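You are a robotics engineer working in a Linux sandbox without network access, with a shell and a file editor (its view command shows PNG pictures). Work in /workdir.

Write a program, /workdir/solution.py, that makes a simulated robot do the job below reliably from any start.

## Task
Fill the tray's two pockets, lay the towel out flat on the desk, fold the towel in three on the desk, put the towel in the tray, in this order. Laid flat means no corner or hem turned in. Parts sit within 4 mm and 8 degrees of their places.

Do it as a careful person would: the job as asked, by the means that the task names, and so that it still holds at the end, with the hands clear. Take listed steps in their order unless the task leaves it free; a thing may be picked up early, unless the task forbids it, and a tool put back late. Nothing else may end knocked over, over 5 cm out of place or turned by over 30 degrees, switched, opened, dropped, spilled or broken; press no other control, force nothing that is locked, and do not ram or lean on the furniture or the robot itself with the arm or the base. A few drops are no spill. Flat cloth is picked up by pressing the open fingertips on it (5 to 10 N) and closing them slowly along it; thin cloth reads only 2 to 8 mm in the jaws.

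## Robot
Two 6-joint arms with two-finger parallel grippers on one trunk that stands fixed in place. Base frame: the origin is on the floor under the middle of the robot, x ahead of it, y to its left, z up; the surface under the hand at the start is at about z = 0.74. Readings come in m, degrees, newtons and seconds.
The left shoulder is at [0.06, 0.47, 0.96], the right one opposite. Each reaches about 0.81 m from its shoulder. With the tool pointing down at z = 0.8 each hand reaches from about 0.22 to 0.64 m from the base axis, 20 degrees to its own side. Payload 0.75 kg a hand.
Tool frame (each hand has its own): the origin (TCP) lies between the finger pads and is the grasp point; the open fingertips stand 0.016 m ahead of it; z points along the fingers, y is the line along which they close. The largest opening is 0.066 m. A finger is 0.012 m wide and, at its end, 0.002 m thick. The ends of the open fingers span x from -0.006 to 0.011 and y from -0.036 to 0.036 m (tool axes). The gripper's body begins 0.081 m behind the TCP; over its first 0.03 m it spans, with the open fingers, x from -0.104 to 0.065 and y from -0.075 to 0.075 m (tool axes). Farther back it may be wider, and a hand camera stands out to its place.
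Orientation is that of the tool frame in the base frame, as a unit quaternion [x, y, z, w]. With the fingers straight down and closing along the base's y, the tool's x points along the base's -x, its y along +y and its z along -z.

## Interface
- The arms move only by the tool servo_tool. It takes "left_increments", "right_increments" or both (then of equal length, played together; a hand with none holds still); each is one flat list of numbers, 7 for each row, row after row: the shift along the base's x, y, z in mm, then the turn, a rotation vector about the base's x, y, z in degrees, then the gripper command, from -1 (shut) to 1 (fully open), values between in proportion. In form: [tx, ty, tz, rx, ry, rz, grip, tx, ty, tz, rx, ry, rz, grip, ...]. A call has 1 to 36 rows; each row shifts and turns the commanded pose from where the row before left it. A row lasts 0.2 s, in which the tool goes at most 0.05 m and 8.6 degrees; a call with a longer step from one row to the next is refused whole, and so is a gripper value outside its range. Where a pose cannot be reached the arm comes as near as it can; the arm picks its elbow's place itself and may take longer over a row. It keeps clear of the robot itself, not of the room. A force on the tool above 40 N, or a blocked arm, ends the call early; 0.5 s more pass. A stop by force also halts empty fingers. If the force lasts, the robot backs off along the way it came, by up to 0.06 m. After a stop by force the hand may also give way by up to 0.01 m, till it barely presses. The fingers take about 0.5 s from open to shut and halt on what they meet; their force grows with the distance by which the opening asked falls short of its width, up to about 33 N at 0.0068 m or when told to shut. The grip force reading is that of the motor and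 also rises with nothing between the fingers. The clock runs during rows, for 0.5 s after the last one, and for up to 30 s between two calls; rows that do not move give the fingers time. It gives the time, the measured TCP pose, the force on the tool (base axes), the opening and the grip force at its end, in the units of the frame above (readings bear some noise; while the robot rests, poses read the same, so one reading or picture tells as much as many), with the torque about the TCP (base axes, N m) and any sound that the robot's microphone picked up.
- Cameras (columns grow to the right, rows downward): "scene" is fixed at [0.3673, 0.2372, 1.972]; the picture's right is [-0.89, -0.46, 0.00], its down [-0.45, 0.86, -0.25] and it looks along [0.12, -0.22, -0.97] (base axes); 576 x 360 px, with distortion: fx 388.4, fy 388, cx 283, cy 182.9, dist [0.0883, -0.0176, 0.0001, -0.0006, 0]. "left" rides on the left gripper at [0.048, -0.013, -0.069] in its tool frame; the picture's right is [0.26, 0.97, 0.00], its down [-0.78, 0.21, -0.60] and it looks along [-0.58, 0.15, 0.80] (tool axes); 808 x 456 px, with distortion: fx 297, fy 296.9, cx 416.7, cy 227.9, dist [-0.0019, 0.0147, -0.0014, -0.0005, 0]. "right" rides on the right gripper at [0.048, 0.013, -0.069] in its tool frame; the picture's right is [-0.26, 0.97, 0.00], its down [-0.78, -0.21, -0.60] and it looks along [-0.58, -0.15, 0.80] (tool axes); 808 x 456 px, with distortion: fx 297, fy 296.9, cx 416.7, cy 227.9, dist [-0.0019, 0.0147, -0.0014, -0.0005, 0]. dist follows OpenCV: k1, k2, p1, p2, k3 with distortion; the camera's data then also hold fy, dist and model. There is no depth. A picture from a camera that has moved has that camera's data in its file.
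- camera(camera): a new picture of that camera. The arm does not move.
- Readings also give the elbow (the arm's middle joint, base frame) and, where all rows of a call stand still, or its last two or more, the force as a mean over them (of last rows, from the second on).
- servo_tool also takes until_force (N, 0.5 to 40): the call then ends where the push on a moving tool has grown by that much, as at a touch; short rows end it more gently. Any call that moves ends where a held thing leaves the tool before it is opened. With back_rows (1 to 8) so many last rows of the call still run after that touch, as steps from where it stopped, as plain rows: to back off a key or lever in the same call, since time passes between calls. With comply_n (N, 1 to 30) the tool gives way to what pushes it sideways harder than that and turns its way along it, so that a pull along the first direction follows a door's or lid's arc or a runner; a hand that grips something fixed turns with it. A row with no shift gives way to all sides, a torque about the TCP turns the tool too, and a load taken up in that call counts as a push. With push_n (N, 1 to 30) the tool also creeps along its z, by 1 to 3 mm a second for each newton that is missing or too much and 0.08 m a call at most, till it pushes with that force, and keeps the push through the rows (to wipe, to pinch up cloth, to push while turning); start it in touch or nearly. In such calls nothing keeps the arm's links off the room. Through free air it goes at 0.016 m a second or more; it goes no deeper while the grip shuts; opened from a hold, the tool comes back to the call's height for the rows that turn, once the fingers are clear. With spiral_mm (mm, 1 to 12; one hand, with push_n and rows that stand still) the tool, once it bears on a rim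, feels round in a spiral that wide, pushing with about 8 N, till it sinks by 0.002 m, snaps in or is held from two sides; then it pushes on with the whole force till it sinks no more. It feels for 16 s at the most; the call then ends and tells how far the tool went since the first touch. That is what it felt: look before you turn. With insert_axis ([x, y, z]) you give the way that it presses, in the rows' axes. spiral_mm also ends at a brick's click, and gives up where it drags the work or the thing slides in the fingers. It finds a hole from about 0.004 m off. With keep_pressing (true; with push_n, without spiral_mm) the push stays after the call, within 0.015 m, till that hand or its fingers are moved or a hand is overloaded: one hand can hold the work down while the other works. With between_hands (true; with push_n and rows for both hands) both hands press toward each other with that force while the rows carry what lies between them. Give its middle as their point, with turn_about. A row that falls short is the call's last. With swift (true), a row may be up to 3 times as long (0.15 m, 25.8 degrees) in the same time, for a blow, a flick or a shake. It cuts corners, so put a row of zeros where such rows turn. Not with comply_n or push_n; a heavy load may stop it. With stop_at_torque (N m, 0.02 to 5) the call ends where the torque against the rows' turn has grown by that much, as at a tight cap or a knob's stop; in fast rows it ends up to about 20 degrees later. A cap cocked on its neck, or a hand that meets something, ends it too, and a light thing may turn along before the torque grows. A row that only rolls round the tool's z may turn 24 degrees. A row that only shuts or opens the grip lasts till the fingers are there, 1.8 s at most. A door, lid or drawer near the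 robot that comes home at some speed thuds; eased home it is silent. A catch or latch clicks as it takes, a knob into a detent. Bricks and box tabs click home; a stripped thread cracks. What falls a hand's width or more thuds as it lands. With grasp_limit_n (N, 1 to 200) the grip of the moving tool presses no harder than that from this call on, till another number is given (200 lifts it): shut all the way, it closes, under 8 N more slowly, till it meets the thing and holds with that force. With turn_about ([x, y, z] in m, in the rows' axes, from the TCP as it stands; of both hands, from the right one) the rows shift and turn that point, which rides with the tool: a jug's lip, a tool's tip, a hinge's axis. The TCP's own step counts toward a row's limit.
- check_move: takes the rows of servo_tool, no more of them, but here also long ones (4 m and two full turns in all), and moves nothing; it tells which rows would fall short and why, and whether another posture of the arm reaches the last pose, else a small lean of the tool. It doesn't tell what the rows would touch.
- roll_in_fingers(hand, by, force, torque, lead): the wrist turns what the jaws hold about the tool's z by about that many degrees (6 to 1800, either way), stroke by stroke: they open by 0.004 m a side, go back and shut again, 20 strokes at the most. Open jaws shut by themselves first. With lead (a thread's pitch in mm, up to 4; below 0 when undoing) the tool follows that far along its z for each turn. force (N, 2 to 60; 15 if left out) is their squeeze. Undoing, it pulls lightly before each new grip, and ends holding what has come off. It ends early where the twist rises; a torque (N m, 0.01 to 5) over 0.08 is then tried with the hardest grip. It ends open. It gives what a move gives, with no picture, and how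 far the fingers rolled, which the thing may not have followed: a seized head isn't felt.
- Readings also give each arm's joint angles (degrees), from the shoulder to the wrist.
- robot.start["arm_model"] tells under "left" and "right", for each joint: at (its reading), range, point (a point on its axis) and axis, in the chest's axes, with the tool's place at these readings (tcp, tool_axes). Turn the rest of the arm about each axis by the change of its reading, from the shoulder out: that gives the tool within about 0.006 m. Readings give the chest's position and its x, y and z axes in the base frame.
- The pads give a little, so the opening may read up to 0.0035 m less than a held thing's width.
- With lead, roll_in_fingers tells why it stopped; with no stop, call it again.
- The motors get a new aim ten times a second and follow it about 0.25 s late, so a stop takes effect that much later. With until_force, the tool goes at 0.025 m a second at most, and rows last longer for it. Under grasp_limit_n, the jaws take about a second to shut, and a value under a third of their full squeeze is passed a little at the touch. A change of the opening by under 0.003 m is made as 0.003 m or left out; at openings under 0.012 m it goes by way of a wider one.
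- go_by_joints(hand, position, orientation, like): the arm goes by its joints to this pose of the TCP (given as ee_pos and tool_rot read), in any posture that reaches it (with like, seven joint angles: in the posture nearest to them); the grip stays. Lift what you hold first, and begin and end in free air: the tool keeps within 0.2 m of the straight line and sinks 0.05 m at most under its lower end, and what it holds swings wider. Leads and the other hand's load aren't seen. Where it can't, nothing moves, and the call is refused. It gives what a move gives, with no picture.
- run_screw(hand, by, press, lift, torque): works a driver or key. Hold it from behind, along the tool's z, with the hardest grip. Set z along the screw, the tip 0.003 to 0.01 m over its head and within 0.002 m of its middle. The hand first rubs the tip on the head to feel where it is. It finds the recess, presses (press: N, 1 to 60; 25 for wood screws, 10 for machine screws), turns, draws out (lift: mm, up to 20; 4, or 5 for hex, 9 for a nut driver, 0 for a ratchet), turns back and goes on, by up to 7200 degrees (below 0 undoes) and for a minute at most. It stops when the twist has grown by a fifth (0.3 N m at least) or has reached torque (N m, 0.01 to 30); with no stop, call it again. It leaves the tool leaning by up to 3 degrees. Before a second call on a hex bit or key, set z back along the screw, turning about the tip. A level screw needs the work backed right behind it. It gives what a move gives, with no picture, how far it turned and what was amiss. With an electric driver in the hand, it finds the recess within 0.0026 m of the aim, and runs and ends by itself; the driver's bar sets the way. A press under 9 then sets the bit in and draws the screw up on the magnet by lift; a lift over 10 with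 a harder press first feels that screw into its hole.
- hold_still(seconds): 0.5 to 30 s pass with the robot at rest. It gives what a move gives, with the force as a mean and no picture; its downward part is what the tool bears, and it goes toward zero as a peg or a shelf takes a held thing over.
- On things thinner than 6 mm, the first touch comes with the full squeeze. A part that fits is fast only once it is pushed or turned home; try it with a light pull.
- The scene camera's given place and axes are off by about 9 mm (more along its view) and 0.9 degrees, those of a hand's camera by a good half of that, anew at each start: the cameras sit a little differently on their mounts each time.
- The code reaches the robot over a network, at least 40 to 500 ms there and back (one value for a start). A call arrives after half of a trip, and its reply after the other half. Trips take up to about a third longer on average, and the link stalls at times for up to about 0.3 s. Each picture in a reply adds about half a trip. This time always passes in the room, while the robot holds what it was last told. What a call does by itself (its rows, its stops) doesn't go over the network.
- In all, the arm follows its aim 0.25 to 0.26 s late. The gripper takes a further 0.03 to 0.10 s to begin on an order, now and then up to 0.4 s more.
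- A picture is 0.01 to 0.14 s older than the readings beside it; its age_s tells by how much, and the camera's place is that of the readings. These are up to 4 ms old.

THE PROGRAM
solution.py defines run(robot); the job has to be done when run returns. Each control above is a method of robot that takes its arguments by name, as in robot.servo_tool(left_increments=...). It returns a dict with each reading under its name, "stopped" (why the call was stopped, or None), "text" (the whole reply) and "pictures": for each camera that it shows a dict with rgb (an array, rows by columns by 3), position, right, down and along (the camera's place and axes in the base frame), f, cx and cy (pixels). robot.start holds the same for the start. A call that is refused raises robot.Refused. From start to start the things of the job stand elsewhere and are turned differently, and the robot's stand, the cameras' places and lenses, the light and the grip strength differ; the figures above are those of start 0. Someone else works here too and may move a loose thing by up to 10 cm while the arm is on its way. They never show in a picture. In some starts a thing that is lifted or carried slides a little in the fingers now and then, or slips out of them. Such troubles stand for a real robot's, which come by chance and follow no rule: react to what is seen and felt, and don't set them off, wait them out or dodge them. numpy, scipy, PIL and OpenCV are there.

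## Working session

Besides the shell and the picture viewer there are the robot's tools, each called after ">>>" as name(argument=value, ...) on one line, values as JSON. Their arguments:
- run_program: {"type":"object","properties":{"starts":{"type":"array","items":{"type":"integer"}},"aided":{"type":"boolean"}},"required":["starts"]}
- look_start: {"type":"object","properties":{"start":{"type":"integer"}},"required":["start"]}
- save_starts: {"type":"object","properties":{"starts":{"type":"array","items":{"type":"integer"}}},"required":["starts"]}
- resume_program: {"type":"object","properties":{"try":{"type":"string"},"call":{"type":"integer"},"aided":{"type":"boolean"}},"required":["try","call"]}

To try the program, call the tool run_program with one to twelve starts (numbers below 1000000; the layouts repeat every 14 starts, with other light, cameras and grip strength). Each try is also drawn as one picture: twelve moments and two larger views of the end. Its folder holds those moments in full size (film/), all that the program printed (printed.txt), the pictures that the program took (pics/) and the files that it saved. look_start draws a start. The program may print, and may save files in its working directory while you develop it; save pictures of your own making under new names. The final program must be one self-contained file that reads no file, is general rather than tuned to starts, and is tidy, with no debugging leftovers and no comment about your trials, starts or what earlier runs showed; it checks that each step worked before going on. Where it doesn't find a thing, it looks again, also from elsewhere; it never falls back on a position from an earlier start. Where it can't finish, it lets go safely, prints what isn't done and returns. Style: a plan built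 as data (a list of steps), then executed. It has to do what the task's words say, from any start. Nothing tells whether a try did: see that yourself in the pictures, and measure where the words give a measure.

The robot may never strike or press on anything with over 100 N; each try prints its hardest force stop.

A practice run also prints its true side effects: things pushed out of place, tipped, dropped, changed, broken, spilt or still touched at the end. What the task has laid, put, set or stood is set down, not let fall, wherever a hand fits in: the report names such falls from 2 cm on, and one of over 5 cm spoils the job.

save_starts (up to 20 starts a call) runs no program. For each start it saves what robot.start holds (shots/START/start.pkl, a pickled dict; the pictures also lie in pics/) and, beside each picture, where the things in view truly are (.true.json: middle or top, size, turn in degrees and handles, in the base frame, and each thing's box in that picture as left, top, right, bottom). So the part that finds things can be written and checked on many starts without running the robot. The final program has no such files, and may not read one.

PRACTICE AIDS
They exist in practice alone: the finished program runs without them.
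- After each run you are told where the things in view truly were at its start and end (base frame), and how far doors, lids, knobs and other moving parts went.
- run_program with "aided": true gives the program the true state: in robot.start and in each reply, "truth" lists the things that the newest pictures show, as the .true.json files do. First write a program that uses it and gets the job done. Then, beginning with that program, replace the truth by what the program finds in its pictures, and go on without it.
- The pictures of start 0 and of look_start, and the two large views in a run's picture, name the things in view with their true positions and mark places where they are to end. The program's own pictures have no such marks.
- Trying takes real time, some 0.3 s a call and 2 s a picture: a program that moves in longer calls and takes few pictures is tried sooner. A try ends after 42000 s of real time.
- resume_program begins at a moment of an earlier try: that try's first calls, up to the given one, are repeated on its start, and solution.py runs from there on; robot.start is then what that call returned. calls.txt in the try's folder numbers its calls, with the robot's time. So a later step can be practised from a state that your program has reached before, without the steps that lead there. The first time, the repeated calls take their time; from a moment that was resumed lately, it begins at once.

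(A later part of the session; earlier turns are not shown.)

```bash
cd /workdir && for s in 140 141 142 143 144 145 146 147 148 149 150 151; do echo "== $s"; grep "FORCED\|Could not\|Not done\|Done\|STOPPED\|> stand_up\|> rake\|Traceback" runs/026_start$s/log.txt | cut -c1-150; done
```

```text
== 140
  71.9 #43  FORCED SLIP right ['insert'] [ 0.381 -0.332  0.841]
  74.2 #44 Could not set the jar into its pocket: the held thing left the tool (forced).
  80.7 #50  > stand_up  jar
 152.9 #61 Could not bring the jar to the right hand: the jar does not stay in one place.
 166.2 #63  > stand_up  jar
 233.1 #73 Could not bring the jar to the right hand: the jar does not stay in one place.
 246.6 #75  > stand_up  jar
 306.0 #85 Could not bring the jar to the right hand: the jar does not stay in one place.
 316.8 #87  > stand_up  jar
 380.1 #97 Could not bring the jar to the right hand: the jar does not stay in one place.
 389.7 #99  > stand_up  jar
 448.0 #109 Could not bring the jar to the right hand: the jar does not stay in one place.
 458.2 #111  > stand_up  jar
 525.9 #121 Could not bring the jar to the right hand: the jar does not stay in one place.
 537.0 #123 Not done: bring the jar to the right hand; set the jar into its pocket; bring the soap to the right hand; set the soap into its pocket
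== 141
  68.7 #44  FORCED SLIP right ['insert'] [ 0.304 -0.295  0.838]
  70.7 #45 Could not set the jar into its pocket: the held thing left the tool (forced).
  78.0 #51  > stand_up  jar
 123.2 #63  > stand_up  jar
 226.0 #122  FORCED SLIP right ['insert'] [ 0.322 -0.361  0.831]
 227.6 #123 Could not set the soap into its pocket: the held thing left the tool (forced).
 274.8 #153 Done.
== 142
  50.2 #27    FORCED SLIP left ['bring', 'hand_over', 'set_down'] [0.346 0.246 0.803]
  52.1 #28 Could not bring the jar to the right hand: the held thing left the tool (forced).
 119.3 #58  STOPPED stopped in row 12 (right hand): the held thing left the tool; the commanded pose is now the measured one
 119.3 #58 Could not set the jar into its pocket: stopped in row 12 (right hand): the held thing left the tool; the commanded pose is now the measured
 128.2 #64  > stand_up  jar
 244.3 #118  FORCED SLIP right ['insert'] [ 0.319 -0.056  0.794]
 246.3 #119 Could not set the soap into its pocket: the held thing left the tool (forced).
 294.3 #146 Done.
== 143
  77.8 #44  FORCED SLIP right ['insert'] [ 0.329 -0.262  0.86 ]
  79.9 #45 Could not set the jar into its pocket: the held thing left the tool (forced).
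 200.9 #108 Done.
== 144
  80.7 #42  FORCED SLIP right ['insert'] [ 0.322 -0.31   0.838]
  83.2 #43 Could not set the jar into its pocket: the held thing left the tool (forced).
 147.1 #66 Could not set the jar into its pocket: the jar does not stay in one place.
 196.7 #82 Could not set the jar into its pocket: the jar does not stay in one place.
 246.7 #98 Could not set the jar into its pocket: the jar does not stay in one place.
 304.1 #116 Could not set the jar into its pocket: the jar does not stay in one place.
 359.2 #134 Could not set the jar into its pocket: the jar does not stay in one place.
 364.3 #136 Not done: bring the jar to the right hand; set the jar into its pocket; bring the soap to the right hand; set the soap into its pocket
== 145
  55.8 #30    FORCED SLIP left ['bring', 'hand_over', 'set_down'] [0.337 0.143 0.803]
  58.5 #31 Could not bring the jar to the right hand: the held thing left the tool (forced).
 215.0 #115 Done.
== 146
  82.8 #45  FORCED SLIP right ['insert'] [ 0.333 -0.169  0.843]
  85.6 #46 Could not set the jar into its pocket: the held thing left the tool (forced).
 205.6 #114 Done.
== 147
  88.2 #41  FORCED SLIP right ['insert'] [ 0.287 -0.14   0.802]
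  91.1 #42 Could not set the jar into its pocket: the held thing left the tool (forced).
  99.4 #48  > stand_up  jar
 185.8 #88    FORCED SLIP left ['bring', 'hand_over', 'set_down'] [0.301 0.059 0.794]
 189.8 #89 Could not bring the soap to the right hand: the held thing left the tool (forced).
 265.5 #126 Done.
== 148
 101.4 #67    FORCED SLIP left ['bring', 'hand_over', 'set_down'] [0.332 0.328 0.883]
 104.6 #68 Could not bring the soap to the right hand: the held thing left the tool (forced).
 171.9 #112 Done.
== 149
  64.7 #42  FORCED SLIP right ['insert'] [ 0.307 -0.02   0.803]
  65.8 #43 Could not set the jar into its pocket: the held thing left the tool (forced).
  72.5 #49  > stand_up  jar
 164.5 #103  FORCED SLIP right ['insert'] [ 0.31  -0.035  0.794]
 165.9 #104 Could not set the soap into its pocket: the held thing left the tool (forced).
 203.9 #133 Done.
== 150
  93.7 #61    FORCED SLIP left ['bring', 'hand_over', 'set_down'] [0.306 0.24  0.794]
  96.7 #62 Could not bring the soap to the right hand: the held thing left the tool (forced).
 166.2 #110 Done.
== 151
  85.1 #49  FORCED SLIP right ['insert'] [ 0.313 -0.302  0.839]
  87.5 #50 Could not set the jar into its pocket: the held thing left the tool (forced).
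  94.3 #56  > stand_up  jar
 138.2 #70  > stand_up  jar
 215.3 #111    FORCED SLIP left ['bring', 'hand_over', 'set_down'] [0.311 0.308 0.794]
 217.9 #112 Could not bring the soap to the right hand: the held thing left the tool (forced).
 289.5 #154 Done.
```

```bash
cd /workdir && grep -A22 "FORCED" runs/026_start140/log.txt | cut -c1-185; echo; grep -A24 "FORCED" runs/026_start144/log.txt | cut -c1-185; echo; for s in 141 142 143 151; do echo == $s; grep -A9 "FORCED SLIP right\|STOPPED" runs/026_start$s/log.txt | grep sight | cut -c1-185 | head -4; done; ls shots | wc -l; ls shots/0 | head
```

```text
  71.9 #43  FORCED SLIP right ['insert'] [ 0.381 -0.332  0.841]
  74.2 #44 Could not set the jar into its pocket: the held thing left the tool (forced).
  74.2 #44 > free_hands 
  76.8 #46 > bring  jar
  76.8 #46  > find  jar
  80.7 #50   < sight  jar left = None TRUE [ 434. -455.  766.] tilt 90 yaw -88.0 pocket off [ 100. -118.] [1.5s]
  80.7 #50   < sight  jar right = P([ 414.5 -451.   786.9] tilt 87.7 yaw 173.3 sup 0.76) TRUE [ 434. -455.  766.] tilt 90 yaw -88.0 pocket off [ 100. -118.] [5.6s]
  80.7 #50  > stand_up  jar
  92.6 #51   > pick  right jar
  95.7 #53    < sight  jar right = P([ 438.4 -455.9  787.9] tilt 89.5 yaw -65.2 sup 0.71) TRUE [ 434. -455.  766.] tilt 90 yaw -88.0 pocket off [ 100. -118.] [7.1s]
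 109.6 #55    < sight  jar right = P([ 409.2 -446.4  788.7] tilt 83.2 yaw 138.8 sup 0.70) TRUE [ 434. -455.  766.] tilt 90 yaw -88.0 pocket off [ 100. -118.] [9.9s]
 126.2 #57    < sight  jar right = P([ 438.7 -454.8  787.6] tilt 89.9 yaw -35.9 sup 0.70) TRUE [ 434. -455.  766.] tilt 90 yaw -88.0 pocket off [ 100. -118.] [6.4s]
 139.4 #59    < sight  jar right = P([ 410.7 -446.3  787.6] tilt 85.5 yaw 131.8 sup 0.68) TRUE [ 434. -455.  766.] tilt 90 yaw -88.0 pocket off [ 100. -118.] [7.3s]
 152.9 #61    < sight  jar right = P([ 438.  -455.   787.7] tilt 89.8 yaw -68.8 sup 0.74) TRUE [ 434. -455.  766.] tilt 90 yaw -88.0 pocket off [ 100. -118.] [9.5s]
 152.9 #61 Could not bring the jar to the right hand: the jar does not stay in one place.
 152.9 #61 > free_hands 
 166.2 #63 > bring  jar
 166.2 #63  > stand_up  jar
 166.2 #63   > pick  right jar
 171.6 #65    < sight  jar right = P([ 409.5 -445.4  787.7] tilt 86.9 yaw 132.9 sup 0.71) TRUE [ 434. -455.  766.] tilt 90 yaw -88.0 pocket off [ 100. -118.] [6.0s]
 184.1 #67    < sight  jar right = P([ 438.  -454.   786.9] tilt 88.1 yaw 144.3 sup 0.71) TRUE [ 434. -455.  766.] tilt 90 yaw -88.0 pocket off [ 100. -118.] [7.8s]
 198.4 #69    < sight  jar right = P([ 410.9 -445.9  787.5] tilt 90.0 yaw 73.5 sup 0.72) TRUE [ 434. -455.  766.] tilt 90 yaw -88.0 pocket off [ 100. -118.] [11.2s]
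 216.2 #71    < sight  jar right = P([ 437.2 -455.3  787. ] tilt 89.1 yaw -157.7 sup 0.72) TRUE [ 434. -455.  766.] tilt 90 yaw -88.0 pocket off [ 100. -118.] [9.7s]

  80.7 #42  FORCED SLIP right ['insert'] [ 0.322 -0.31   0.838]
  83.2 #43 Could not set the jar into its pocket: the held thing left the tool (forced).
  83.2 #43 > free_hands 
  87.3 #45 > bring  jar
  87.3 #45  > find  jar
  91.4 #49   < sight  jar left = None TRUE [ 344. -317.  779.] tilt 0 yaw 34.0 pocket off [ 60. -30.] [0.6s]
  91.4 #49   < sight  jar right = P([ 342.  -319.5  779.4] tilt 7.9 yaw -0.6 sup 0.82) TRUE [ 344. -317.  779.] tilt 0 yaw 34.0 pocket off [ 60. -30.] [4.3s]
  91.4 #49 > insert  jar
 102.9 #50  > pick  right jar
 104.7 #52   < sight  jar right = None TRUE [ 344. -317.  779.] tilt 0 yaw 34.0 pocket off [ 60. -30.] [3.6s]
 110.3 #54   < sight  jar right = P([ 286.1 -285.4  784.7] tilt 6.0 yaw 90.1 sup 0.56) TRUE [ 344. -317.  779.] tilt 0 yaw 34.0 pocket off [ 60. -30.] [1.6s]
 115.2 #56   < sight  jar right = P([ 346.1 -319.7  782.4] tilt 4.3 yaw -0.2 sup 0.57) TRUE [ 344. -317.  779.] tilt 0 yaw 34.0 pocket off [ 60. -30.] [4.3s]
 123.0 #58   < sight  jar right = None TRUE [ 344. -317.  779.] tilt 0 yaw 34.0 pocket off [ 60. -30.] [4.6s]
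 129.6 #60   < sight  jar right = P([ 286.1 -286.   785.8] tilt 5.2 yaw 90.0 sup 0.52) TRUE [ 344. -317.  779.] tilt 0 yaw 34.0 pocket off [ 60. -30.] [1.9s]
 135.1 #62   < sight  jar right = P([ 345.8 -319.8  783.4] tilt 4.4 yaw 0.8 sup 0.57) TRUE [ 344. -317.  779.] tilt 0 yaw 34.0 pocket off [ 60. -30.] [4.4s]
 142.9 #64   < sight  jar right = None TRUE [ 344. -317.  779.] tilt 0 yaw 34.0 pocket off [ 60. -30.] [2.2s]
 147.1 #66   < sight  jar right = P([ 286.6 -285.5  785.1] tilt 6.2 yaw 90.1 sup 0.56) TRUE [ 344. -317.  779.] tilt 0 yaw 34.0 pocket off [ 60. -30.] [1.6s]
 147.1 #66 Could not set the jar into its pocket: the jar does not stay in one place.
 147.1 #66 > free_hands 
 153.8 #68 > bring  jar
 153.8 #68 > insert  jar
 153.8 #68  > pick  right jar
 156.0 #70   < sight  jar right = P([ 346.5 -319.8  782.5] tilt 5.2 yaw 3.2 sup 0.56) TRUE [ 344. -317.  779.] tilt 0 yaw 34.0 pocket off [ 60. -30.] [5.1s]
 164.5 #72   < sight  jar right = None TRUE [ 344. -317.  779.] tilt 0 yaw 34.0 pocket off [ 60. -30.] [4.6s]
 171.1 #74   < sight  jar right = P([ 286.7 -285.4  784.3] tilt 6.1 yaw 90.1 sup 0.51) TRUE [ 344. -317.  779.] tilt 0 yaw 34.0 pocket off [ 60. -30.] [1.8s]

== 141
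  78.0 #51   < sight  jar left = None TRUE [ 388. -326.  766.] tilt 90 yaw -69.0 pocket off [104. -39.] [1.1s]
  78.0 #51   < sight  jar right = P([ 380.8 -323.6  783.3] tilt 65.7 yaw 14.4 sup 0.72) TRUE [ 388. -326.  766.] tilt 90 yaw -69.0 pocket off [104. -39.] [4.8s]
  92.3 #54    < sight  jar right = P([ 369.5 -323.4  772. ] tilt 88.7 yaw 72.7 sup 0.72) TRUE [ 388. -326.  766.] tilt 90 yaw -69.0 pocket off [104. -39.] [6.4s]
 232.9 #129   < sight  soap left = None TRUE [ 341. -368.  770.] tilt 0 yaw 89.0 pocket off [57.  5.] [2.4s]
== 142
 128.2 #64   < sight  jar left = P([316.2 -98.1 761. ] tilt 90.0 yaw -107.3 sup 0.77) TRUE [314. -81. 774.] tilt 0 yaw -85.0 [1.2s]
 142.0 #67    < sight  jar right = P([326.5 -79.6 773.5] tilt 0.0 yaw 0.0 sup 0.98) TRUE [314. -81. 774.] tilt 0 yaw -85.0 [0.7s]
 145.9 #69    < sight  jar right = P([326.  -80.3 773.5] tilt 0.0 yaw 0.0 sup 0.99) TRUE [314. -81. 774.] tilt 0 yaw -85.0 [0.6s]
 252.6 #125   < sight  soap left = P([323.5 -48.  765. ] tilt 0.0 yaw 94.3 sup 0.93) TRUE [313. -51. 765.] tilt 0 yaw -87.0 [0.6s]
== 143
  86.5 #51   < sight  jar left = None TRUE [ 330. -237.  808.] tilt 0 yaw -109.0 pocket off [46. 50.] [0.7s]
  86.5 #51   < sight  jar right = P([ 326.9 -229.6  802.7] tilt 7.1 yaw -5.1 sup 0.99) TRUE [ 330. -237.  808.] tilt 0 yaw -109.0 pocket off [46. 50.] [3.9s]
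  99.3 #54   < sight  jar right = P([ 328.1 -232.1  805.4] tilt 2.7 yaw -20.3 sup 0.96) TRUE [ 330. -237.  808.] tilt 0 yaw -109.0 pocket off [46. 50.] [4.1s]
== 151
  94.3 #56   < sight  jar left = None TRUE [ 346. -267.  780.] tilt 54 yaw -114.0 pocket off [62. 20.] [1.2s]
  94.3 #56   < sight  jar right = P([ 348.9 -271.   784.6] tilt 54.0 yaw 75.9 sup 0.77) TRUE [ 346. -267.  780.] tilt 54 yaw -114.0 pocket off [62. 20.] [4.5s]
 107.6 #59    < sight  jar right = P([ 350.8 -270.7  781.2] tilt 73.5 yaw 122.3 sup 0.74) TRUE [ 346. -267.  780.] tilt 54 yaw -114.0 pocket off [62. 20.] [4.8s]
20
pics
start.pkl
```

```bash
cd /workdir && wc -l dev/src/*.py
```

```text
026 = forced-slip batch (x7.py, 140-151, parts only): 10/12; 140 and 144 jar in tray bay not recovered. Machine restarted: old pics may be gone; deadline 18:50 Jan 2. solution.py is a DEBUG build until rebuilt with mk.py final
   192 dev/src/a_geometry.py
   349 dev/src/b_model.py
   221 dev/src/c_parts_sight.py
   118 dev/src/c_towel_sight.py
   271 dev/src/d_rig.py
   360 dev/src/e_parts.py
   547 dev/src/g_towel.py
    72 dev/src/z_plan.py
  2130 total
```

```bash
cd /workdir && cat dev/src/c_parts_sight.py
```

```text
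# ---------------------------------------------------------------- seeing the parts

def ramp(values, zero, one):
    return np.clip((values - zero) / (one - zero), -1, 1)


def channels(view, blur=0.8):
    return np.moveaxis(cv2.GaussianBlur(view.rgb, (0, 0), blur), -1, 0)


def towel_evidence(view):
    """From -1 to 1 for each pixel: how surely it shows the teal towel. The robot's dark grey tells nothing."""
    red, green, blue = channels(view, 0.5)
    teal = (green + blue - 1.7 * red) / (red + green + blue + 40)
    return np.clip((teal - 0.04) / 0.12, 0, 1) * (red < 170) + np.clip((teal + 0.04) / 0.12, -1, 0) * (red > 50)


def soap_evidence(view, _model):
    red, green, blue = channels(view)
    return [ramp((green - blue) / (red + green + blue + 30), 0.235, 0.285)]


def jar_evidence(view, model):
    """The evidence for the jar's body and that for its lid, whose copper is told from the desk's wood alone."""
    red, green, blue = channels(view, 1.0)
    total = red + green + blue + 20
    grey = np.minimum(ramp(blue / total, 0.218, 0.235), ramp(red, 45, 60))
    copper = np.minimum(ramp((2 * green - red - 1.36 * blue) / total, -0.047, -0.059), ramp(red, 45, 60))
    rows, columns = np.mgrid[:red.shape[0]:4, :red.shape[1]:4]
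    floor, rim, platform = (view.camera.ground(np.c_[columns.ravel(), rows.ravel()] + 1.5, z)
                            for z in (DESK_Z, RIM_Z, PLATFORM_Z))
    tray = model.over_tray(floor, 0.004) | model.over_tray(rim, 0.004)
    desk = model.on_desk(floor) & (platform[:, 0] > PLATFORM_END + 0.005) & ~tray
    tray, desk = (cv2.resize(mask.reshape(rows.shape).astype(np.float32), red.shape[::-1]) > 0.5 for mask in (tray, desk))
    either = np.maximum(grey, copper)
    body = np.select([desk, tray], [np.maximum(grey, 0.8 * copper), grey], np.minimum(either, 0))
    lid = np.select([desk, tray], [either, np.maximum(grey, 0) * ramp(red, 215, 235)], np.minimum(either, 0))
    towel, soap = cv2.dilate(towel_evidence(view), np.ones((5, 5))) > 0.5, soap_evidence(view, model)[0] > 0
    return [np.select([towel, soap], [-1, -0.2], layer) for layer in (body, lid)]


def rings(*profile):
    return np.array([(*(radius * toward(angle)), z) for radius, z in profile for angle in range(0, 360, 12)])


def rounded_box(half, radius):
    ball = unit(np.mgrid[:3, :3, :3].reshape(3, -1).T[1:])
    signs = 2 * np.mgrid[:2, :2, :2].reshape(3, -1).T - 1
    return (signs[:, None] * (half - radius + radius * ball)).reshape(-1, 3)


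@dataclass(eq=False)
class Part:
    """A convex part whose own z is up when it stands as it should.

    Its layers are the points of the whole and of a cap on it; evidence gives a picture for each.
    """
    name: str
    half: np.ndarray
    layers: list
    is_round: bool
    pocket: np.ndarray
    evidence: callable

    def stances(self):
        """The ways in which it can rest on a level."""
        return [np.eye(3), turn(0, 90, 0)] + ([] if self.is_round else [turn(90, 0, 0)])


JAR_LID = rings((0.021, 0.0215), (0.021, 0.0325), (0.02, 0.0335))
JAR = Part('jar', vec(0.021, 0.021, 0.0335), [np.r_[rings((0.018, -0.0335), (0.0205, -0.031)), JAR_LID], JAR_LID],
           True, ROUND_POCKET, jar_evidence)
SOAP = Part('soap', vec(0.035, 0.014, 0.025), [rounded_box(vec(0.035, 0.014, 0.025), 0.003)],
            False, SLOT, soap_evidence)


@dataclass
class Placing:
    """Where a part is, and what share of its outline's area the picture bears out."""
    point: np.ndarray
    axes: np.ndarray
    support: float = 0.0

    @property
    def tilt(self):
        return np.degrees(np.arccos(min(abs(self.axes[2, 2]), 1)))

    def corners(self, part, layer=0):
        return self.point + part.layers[layer] @ self.axes.T


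class Sighting:
    """Fits a part's outline to what one picture shows of it."""

    def __init__(self, part, view, model):
        self.part, self.view, self.model = part, view, model
        self.layers = [(layer * (1 - view.hidden)).astype(np.float32) for layer in part.evidence(view, model)]
        self.row_sums = [np.cumsum(gain, 1, dtype=float) - gain / 2 for gain in np.diff(self.layers, axis=0, prepend=0)]

    def outline(self, placing, layer=0):
        corners = placing.corners(self.part, layer)
        if norm(self.model.to_tray(placing.point) - self.part.pocket) < 0.012:
            corners[:, 2] = np.maximum(corners[:, 2], POCKET_EDGE_Z - 0.002)
        return cv2.convexHull(self.view.camera.project(corners).clip(-2000, 3000).astype(np.float32))[:, 0]

    def mask(self, placing, margin=0, layer=0):
        outline = np.round(self.outline(placing, layer)).astype(np.int32)
        mask = cv2.fillConvexPoly(np.zeros_like(self.view.hidden), outline, 1)
        return cv2.dilate(mask, cv2.getStructuringElement(cv2.MORPH_ELLIPSE, (2 * margin + 1,) * 2))

    def score(self, placing):
        """The sum of the evidence inside the outlines, taken along their borders."""
        total = 0.0
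        for layer, sums in enumerate(self.row_sums):
            loop = self.outline(placing, layer)
            loop = np.r_[loop, loop[:1]]
            length = np.r_[0, np.cumsum(norm(np.diff(loop, axis=0)))]
            x, y = (np.interp(np.linspace(0, length[-1], 241), length, values) for values in loop.T)
            x = np.clip(x, 0, sums.shape[1] - 1)
            total += ndimage.map_coordinates(sums, [(y[1:] + y[:-1]) / 2, (x[1:] + x[:-1]) / 2], order=1) @ np.diff(y)
        return total

    def refine(self, placing, shifts, turns):
        """The best placing near a given one; shifts and turns are the freedoms, each as long as it is unsure."""
        freedoms = np.array([(*s, 0, 0, 0) for s in shifts] + [(0, 0, 0, *t) for t in turns])
        area = max(cv2.contourArea(self.outline(placing)), 1.0)

        def moved(amounts):
            change = amounts @ freedoms
            return Placing(placing.point + change[:3], turn(*change[3:]) @ placing.axes)

        amounts = np.zeros(len(freedoms))
        for size in (0.7, 0.15):
            simplex = amounts + size * np.r_[np.zeros((1, len(amounts))), np.eye(len(amounts))]
            amounts = optimize.minimize(lambda a: 0.002 * a @ a - self.score(moved(a)) / area, amounts, method='Nelder-Mead',
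                                        options=dict(initial_simplex=simplex, xatol=0.01, fatol=1e-4, maxfev=300)).x
        best = moved(amounts)
        inside, near = self.mask(best) > 0, self.mask(best, int(0.2 * area ** 0.5) + 1) > 0
        evidence = np.where(self.mask(best, 0, -1) > 0, self.layers[-1], self.layers[0])
        borne = np.sum(evidence[inside] > 0.2)
        against = np.sum(evidence[inside] < -0.2) + np.sum(evidence[near & ~inside] > 0.2)
        best.support = borne / max(borne + against, 0.55 * area)
        return best

    def resting(self, level=DESK_Z):
        """The part as it rests on a level anywhere in view, or None."""
        share = np.mean([sample(self.layers[0], self.view.camera.project(ROOM.points(level + z)))
                         for z in (0.012, 0.03)], 0)
        share = ndimage.gaussian_filter(share, 0.009 / ROOM.cell)
        found = []
        for _ in range(2):
            xy = ROOM.xy.reshape(-1, 2)[share.argmax()]
            if share.max() < 0:
                break
            share[norm(ROOM.xy - xy) < 0.05] = -1
            for number, stance in enumerate(self.part.stances()):
                height = np.abs(stance[2]) @ self.part.half
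                turns = [] if self.part.is_round and not number else [(0, 0, 30)]
                for yaw in range(0, 360 if self.part.is_round else 180, 60) if turns else (0,):
                    start = Placing(vec(*xy, level + height), turn(0, 0, yaw) @ stance)
                    placing = self.refine(start, 0.015 * np.eye(3)[:2], turns)
                    found.append((placing.support - 0.06 * bool(number), len(found), placing))
            if max(found)[0] > 0.8:
                break
        return self.right_way_round(max(found)[2]) if found and max(found)[0] > 0.55 else None

    def lid_evidence(self, placing):
        """How much more of a jar's upper end, where it faces the camera, looks like copper than like the salts."""
        band, face = rings((0.021, 0.027)), rings((0.012, 0.0335))
        points = placing.point + np.r_[band, face] @ placing.axes.T
        rays = self.view.camera.place - points
        areas = np.sum(unit(np.r_[band * (1, 1, 0), face * (0, 0, 1)]) @ placing.axes.T * rays, 1) / norm(rays) ** 3
        red, green, blue = channels(self.view, 1.0)
        copper = ramp(blue / (red + green + blue + 20), 0.225, 0.205) * (blue < 200) * (1 - self.view.hidden)
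        return np.maximum(areas, 0) @ sample(copper, self.view.camera.project(points[None]))[0]

    def right_way_round(self, placing):
        """A jar that lies has the same outline end for end; its lid tells which way it points."""
        if not self.part.is_round or placing.tilt < 45:
            return placing
        return max(placing, Placing(placing.point, placing.axes @ turn(180, 0, 0), placing.support), key=self.lid_evidence)

    def held(self, expected):
        """The part between the jaws, where it can only have slid along them or pivoted about them."""
        x, y, z = self.view.tool[1].T
        turns = [0.6 * x, 5 * y] + ([] if self.part.is_round else [0.6 * z])
        return self.refine(expected, (0.005 * x, 0.0006 * y, 0.005 * z), turns)

    def rim_share(self, placing):
        """How much of an upright round part's top rim runs along edges of the picture, give or take a little."""
        circle = rings((self.part.half[0], self.part.half[2]))
        shifts = np.mgrid[-3:3.1:0.5, -3:3.1:0.5, -2:2.1:2].reshape(3, -1).T / 1000
        pixels = self.view.camera.project(placing.point + shifts[:, None] + circle)
        normal = unit(pixels - pixels.mean(1, keepdims=True))
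        smooth = np.log(cv2.GaussianBlur(self.view.rgb, (0, 0), 1.0) + 20)
        down, right = (sample(slope, pixels) for slope in np.gradient(smooth, axis=(0, 1)))
        over = norm(right * normal[..., :1] + down * normal[..., 1:])
        along = norm(right * normal[..., 1:] - down * normal[..., :1])
        seen = self.view.camera.shows(pixels) & (sample(self.view.hidden, pixels) == 0)
        return np.max(np.sum(seen & (over > 0.02) & (over > 2 * along), 1) / np.maximum(seen.sum(1), 0.6 * len(circle)))

    def seated(self):
        """The part as it sits in or on its pocket."""
        axes = turn(0, 0, self.model.tray[2] + 90)
        expected = Placing(vec(*self.model.from_tray(self.part.pocket), TRAY_FLOOR_Z + self.part.half[2]), axes, 1.0)
        if self.part.is_round and self.rim_share(expected) > 0.72:
            return expected
        return self.refine(expected, np.diag([0.002, 0.002, 0.006]), (3 * axes[:, 0], 6 * axes[:, 1]))

    def in_tray(self):
        """The part in its pocket or, failing that, however it has come to rest in or on the tray; or None."""
        seated = self.seated()
        if seated.support > 0.45:
            return seated
        found = [seated, self.resting(TRAY_FLOOR_Z), self.resting(BLOCK_Z)]
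        found = [self.refine(placing, 0.005 * np.eye(3), 12 * np.eye(3)) for placing in found if placing is not None]
        best = max(found, key=lambda placing: placing.support)
        best = seated if seated.support > best.support - 0.1 else best
        return best if best.support > 0.3 else None
```

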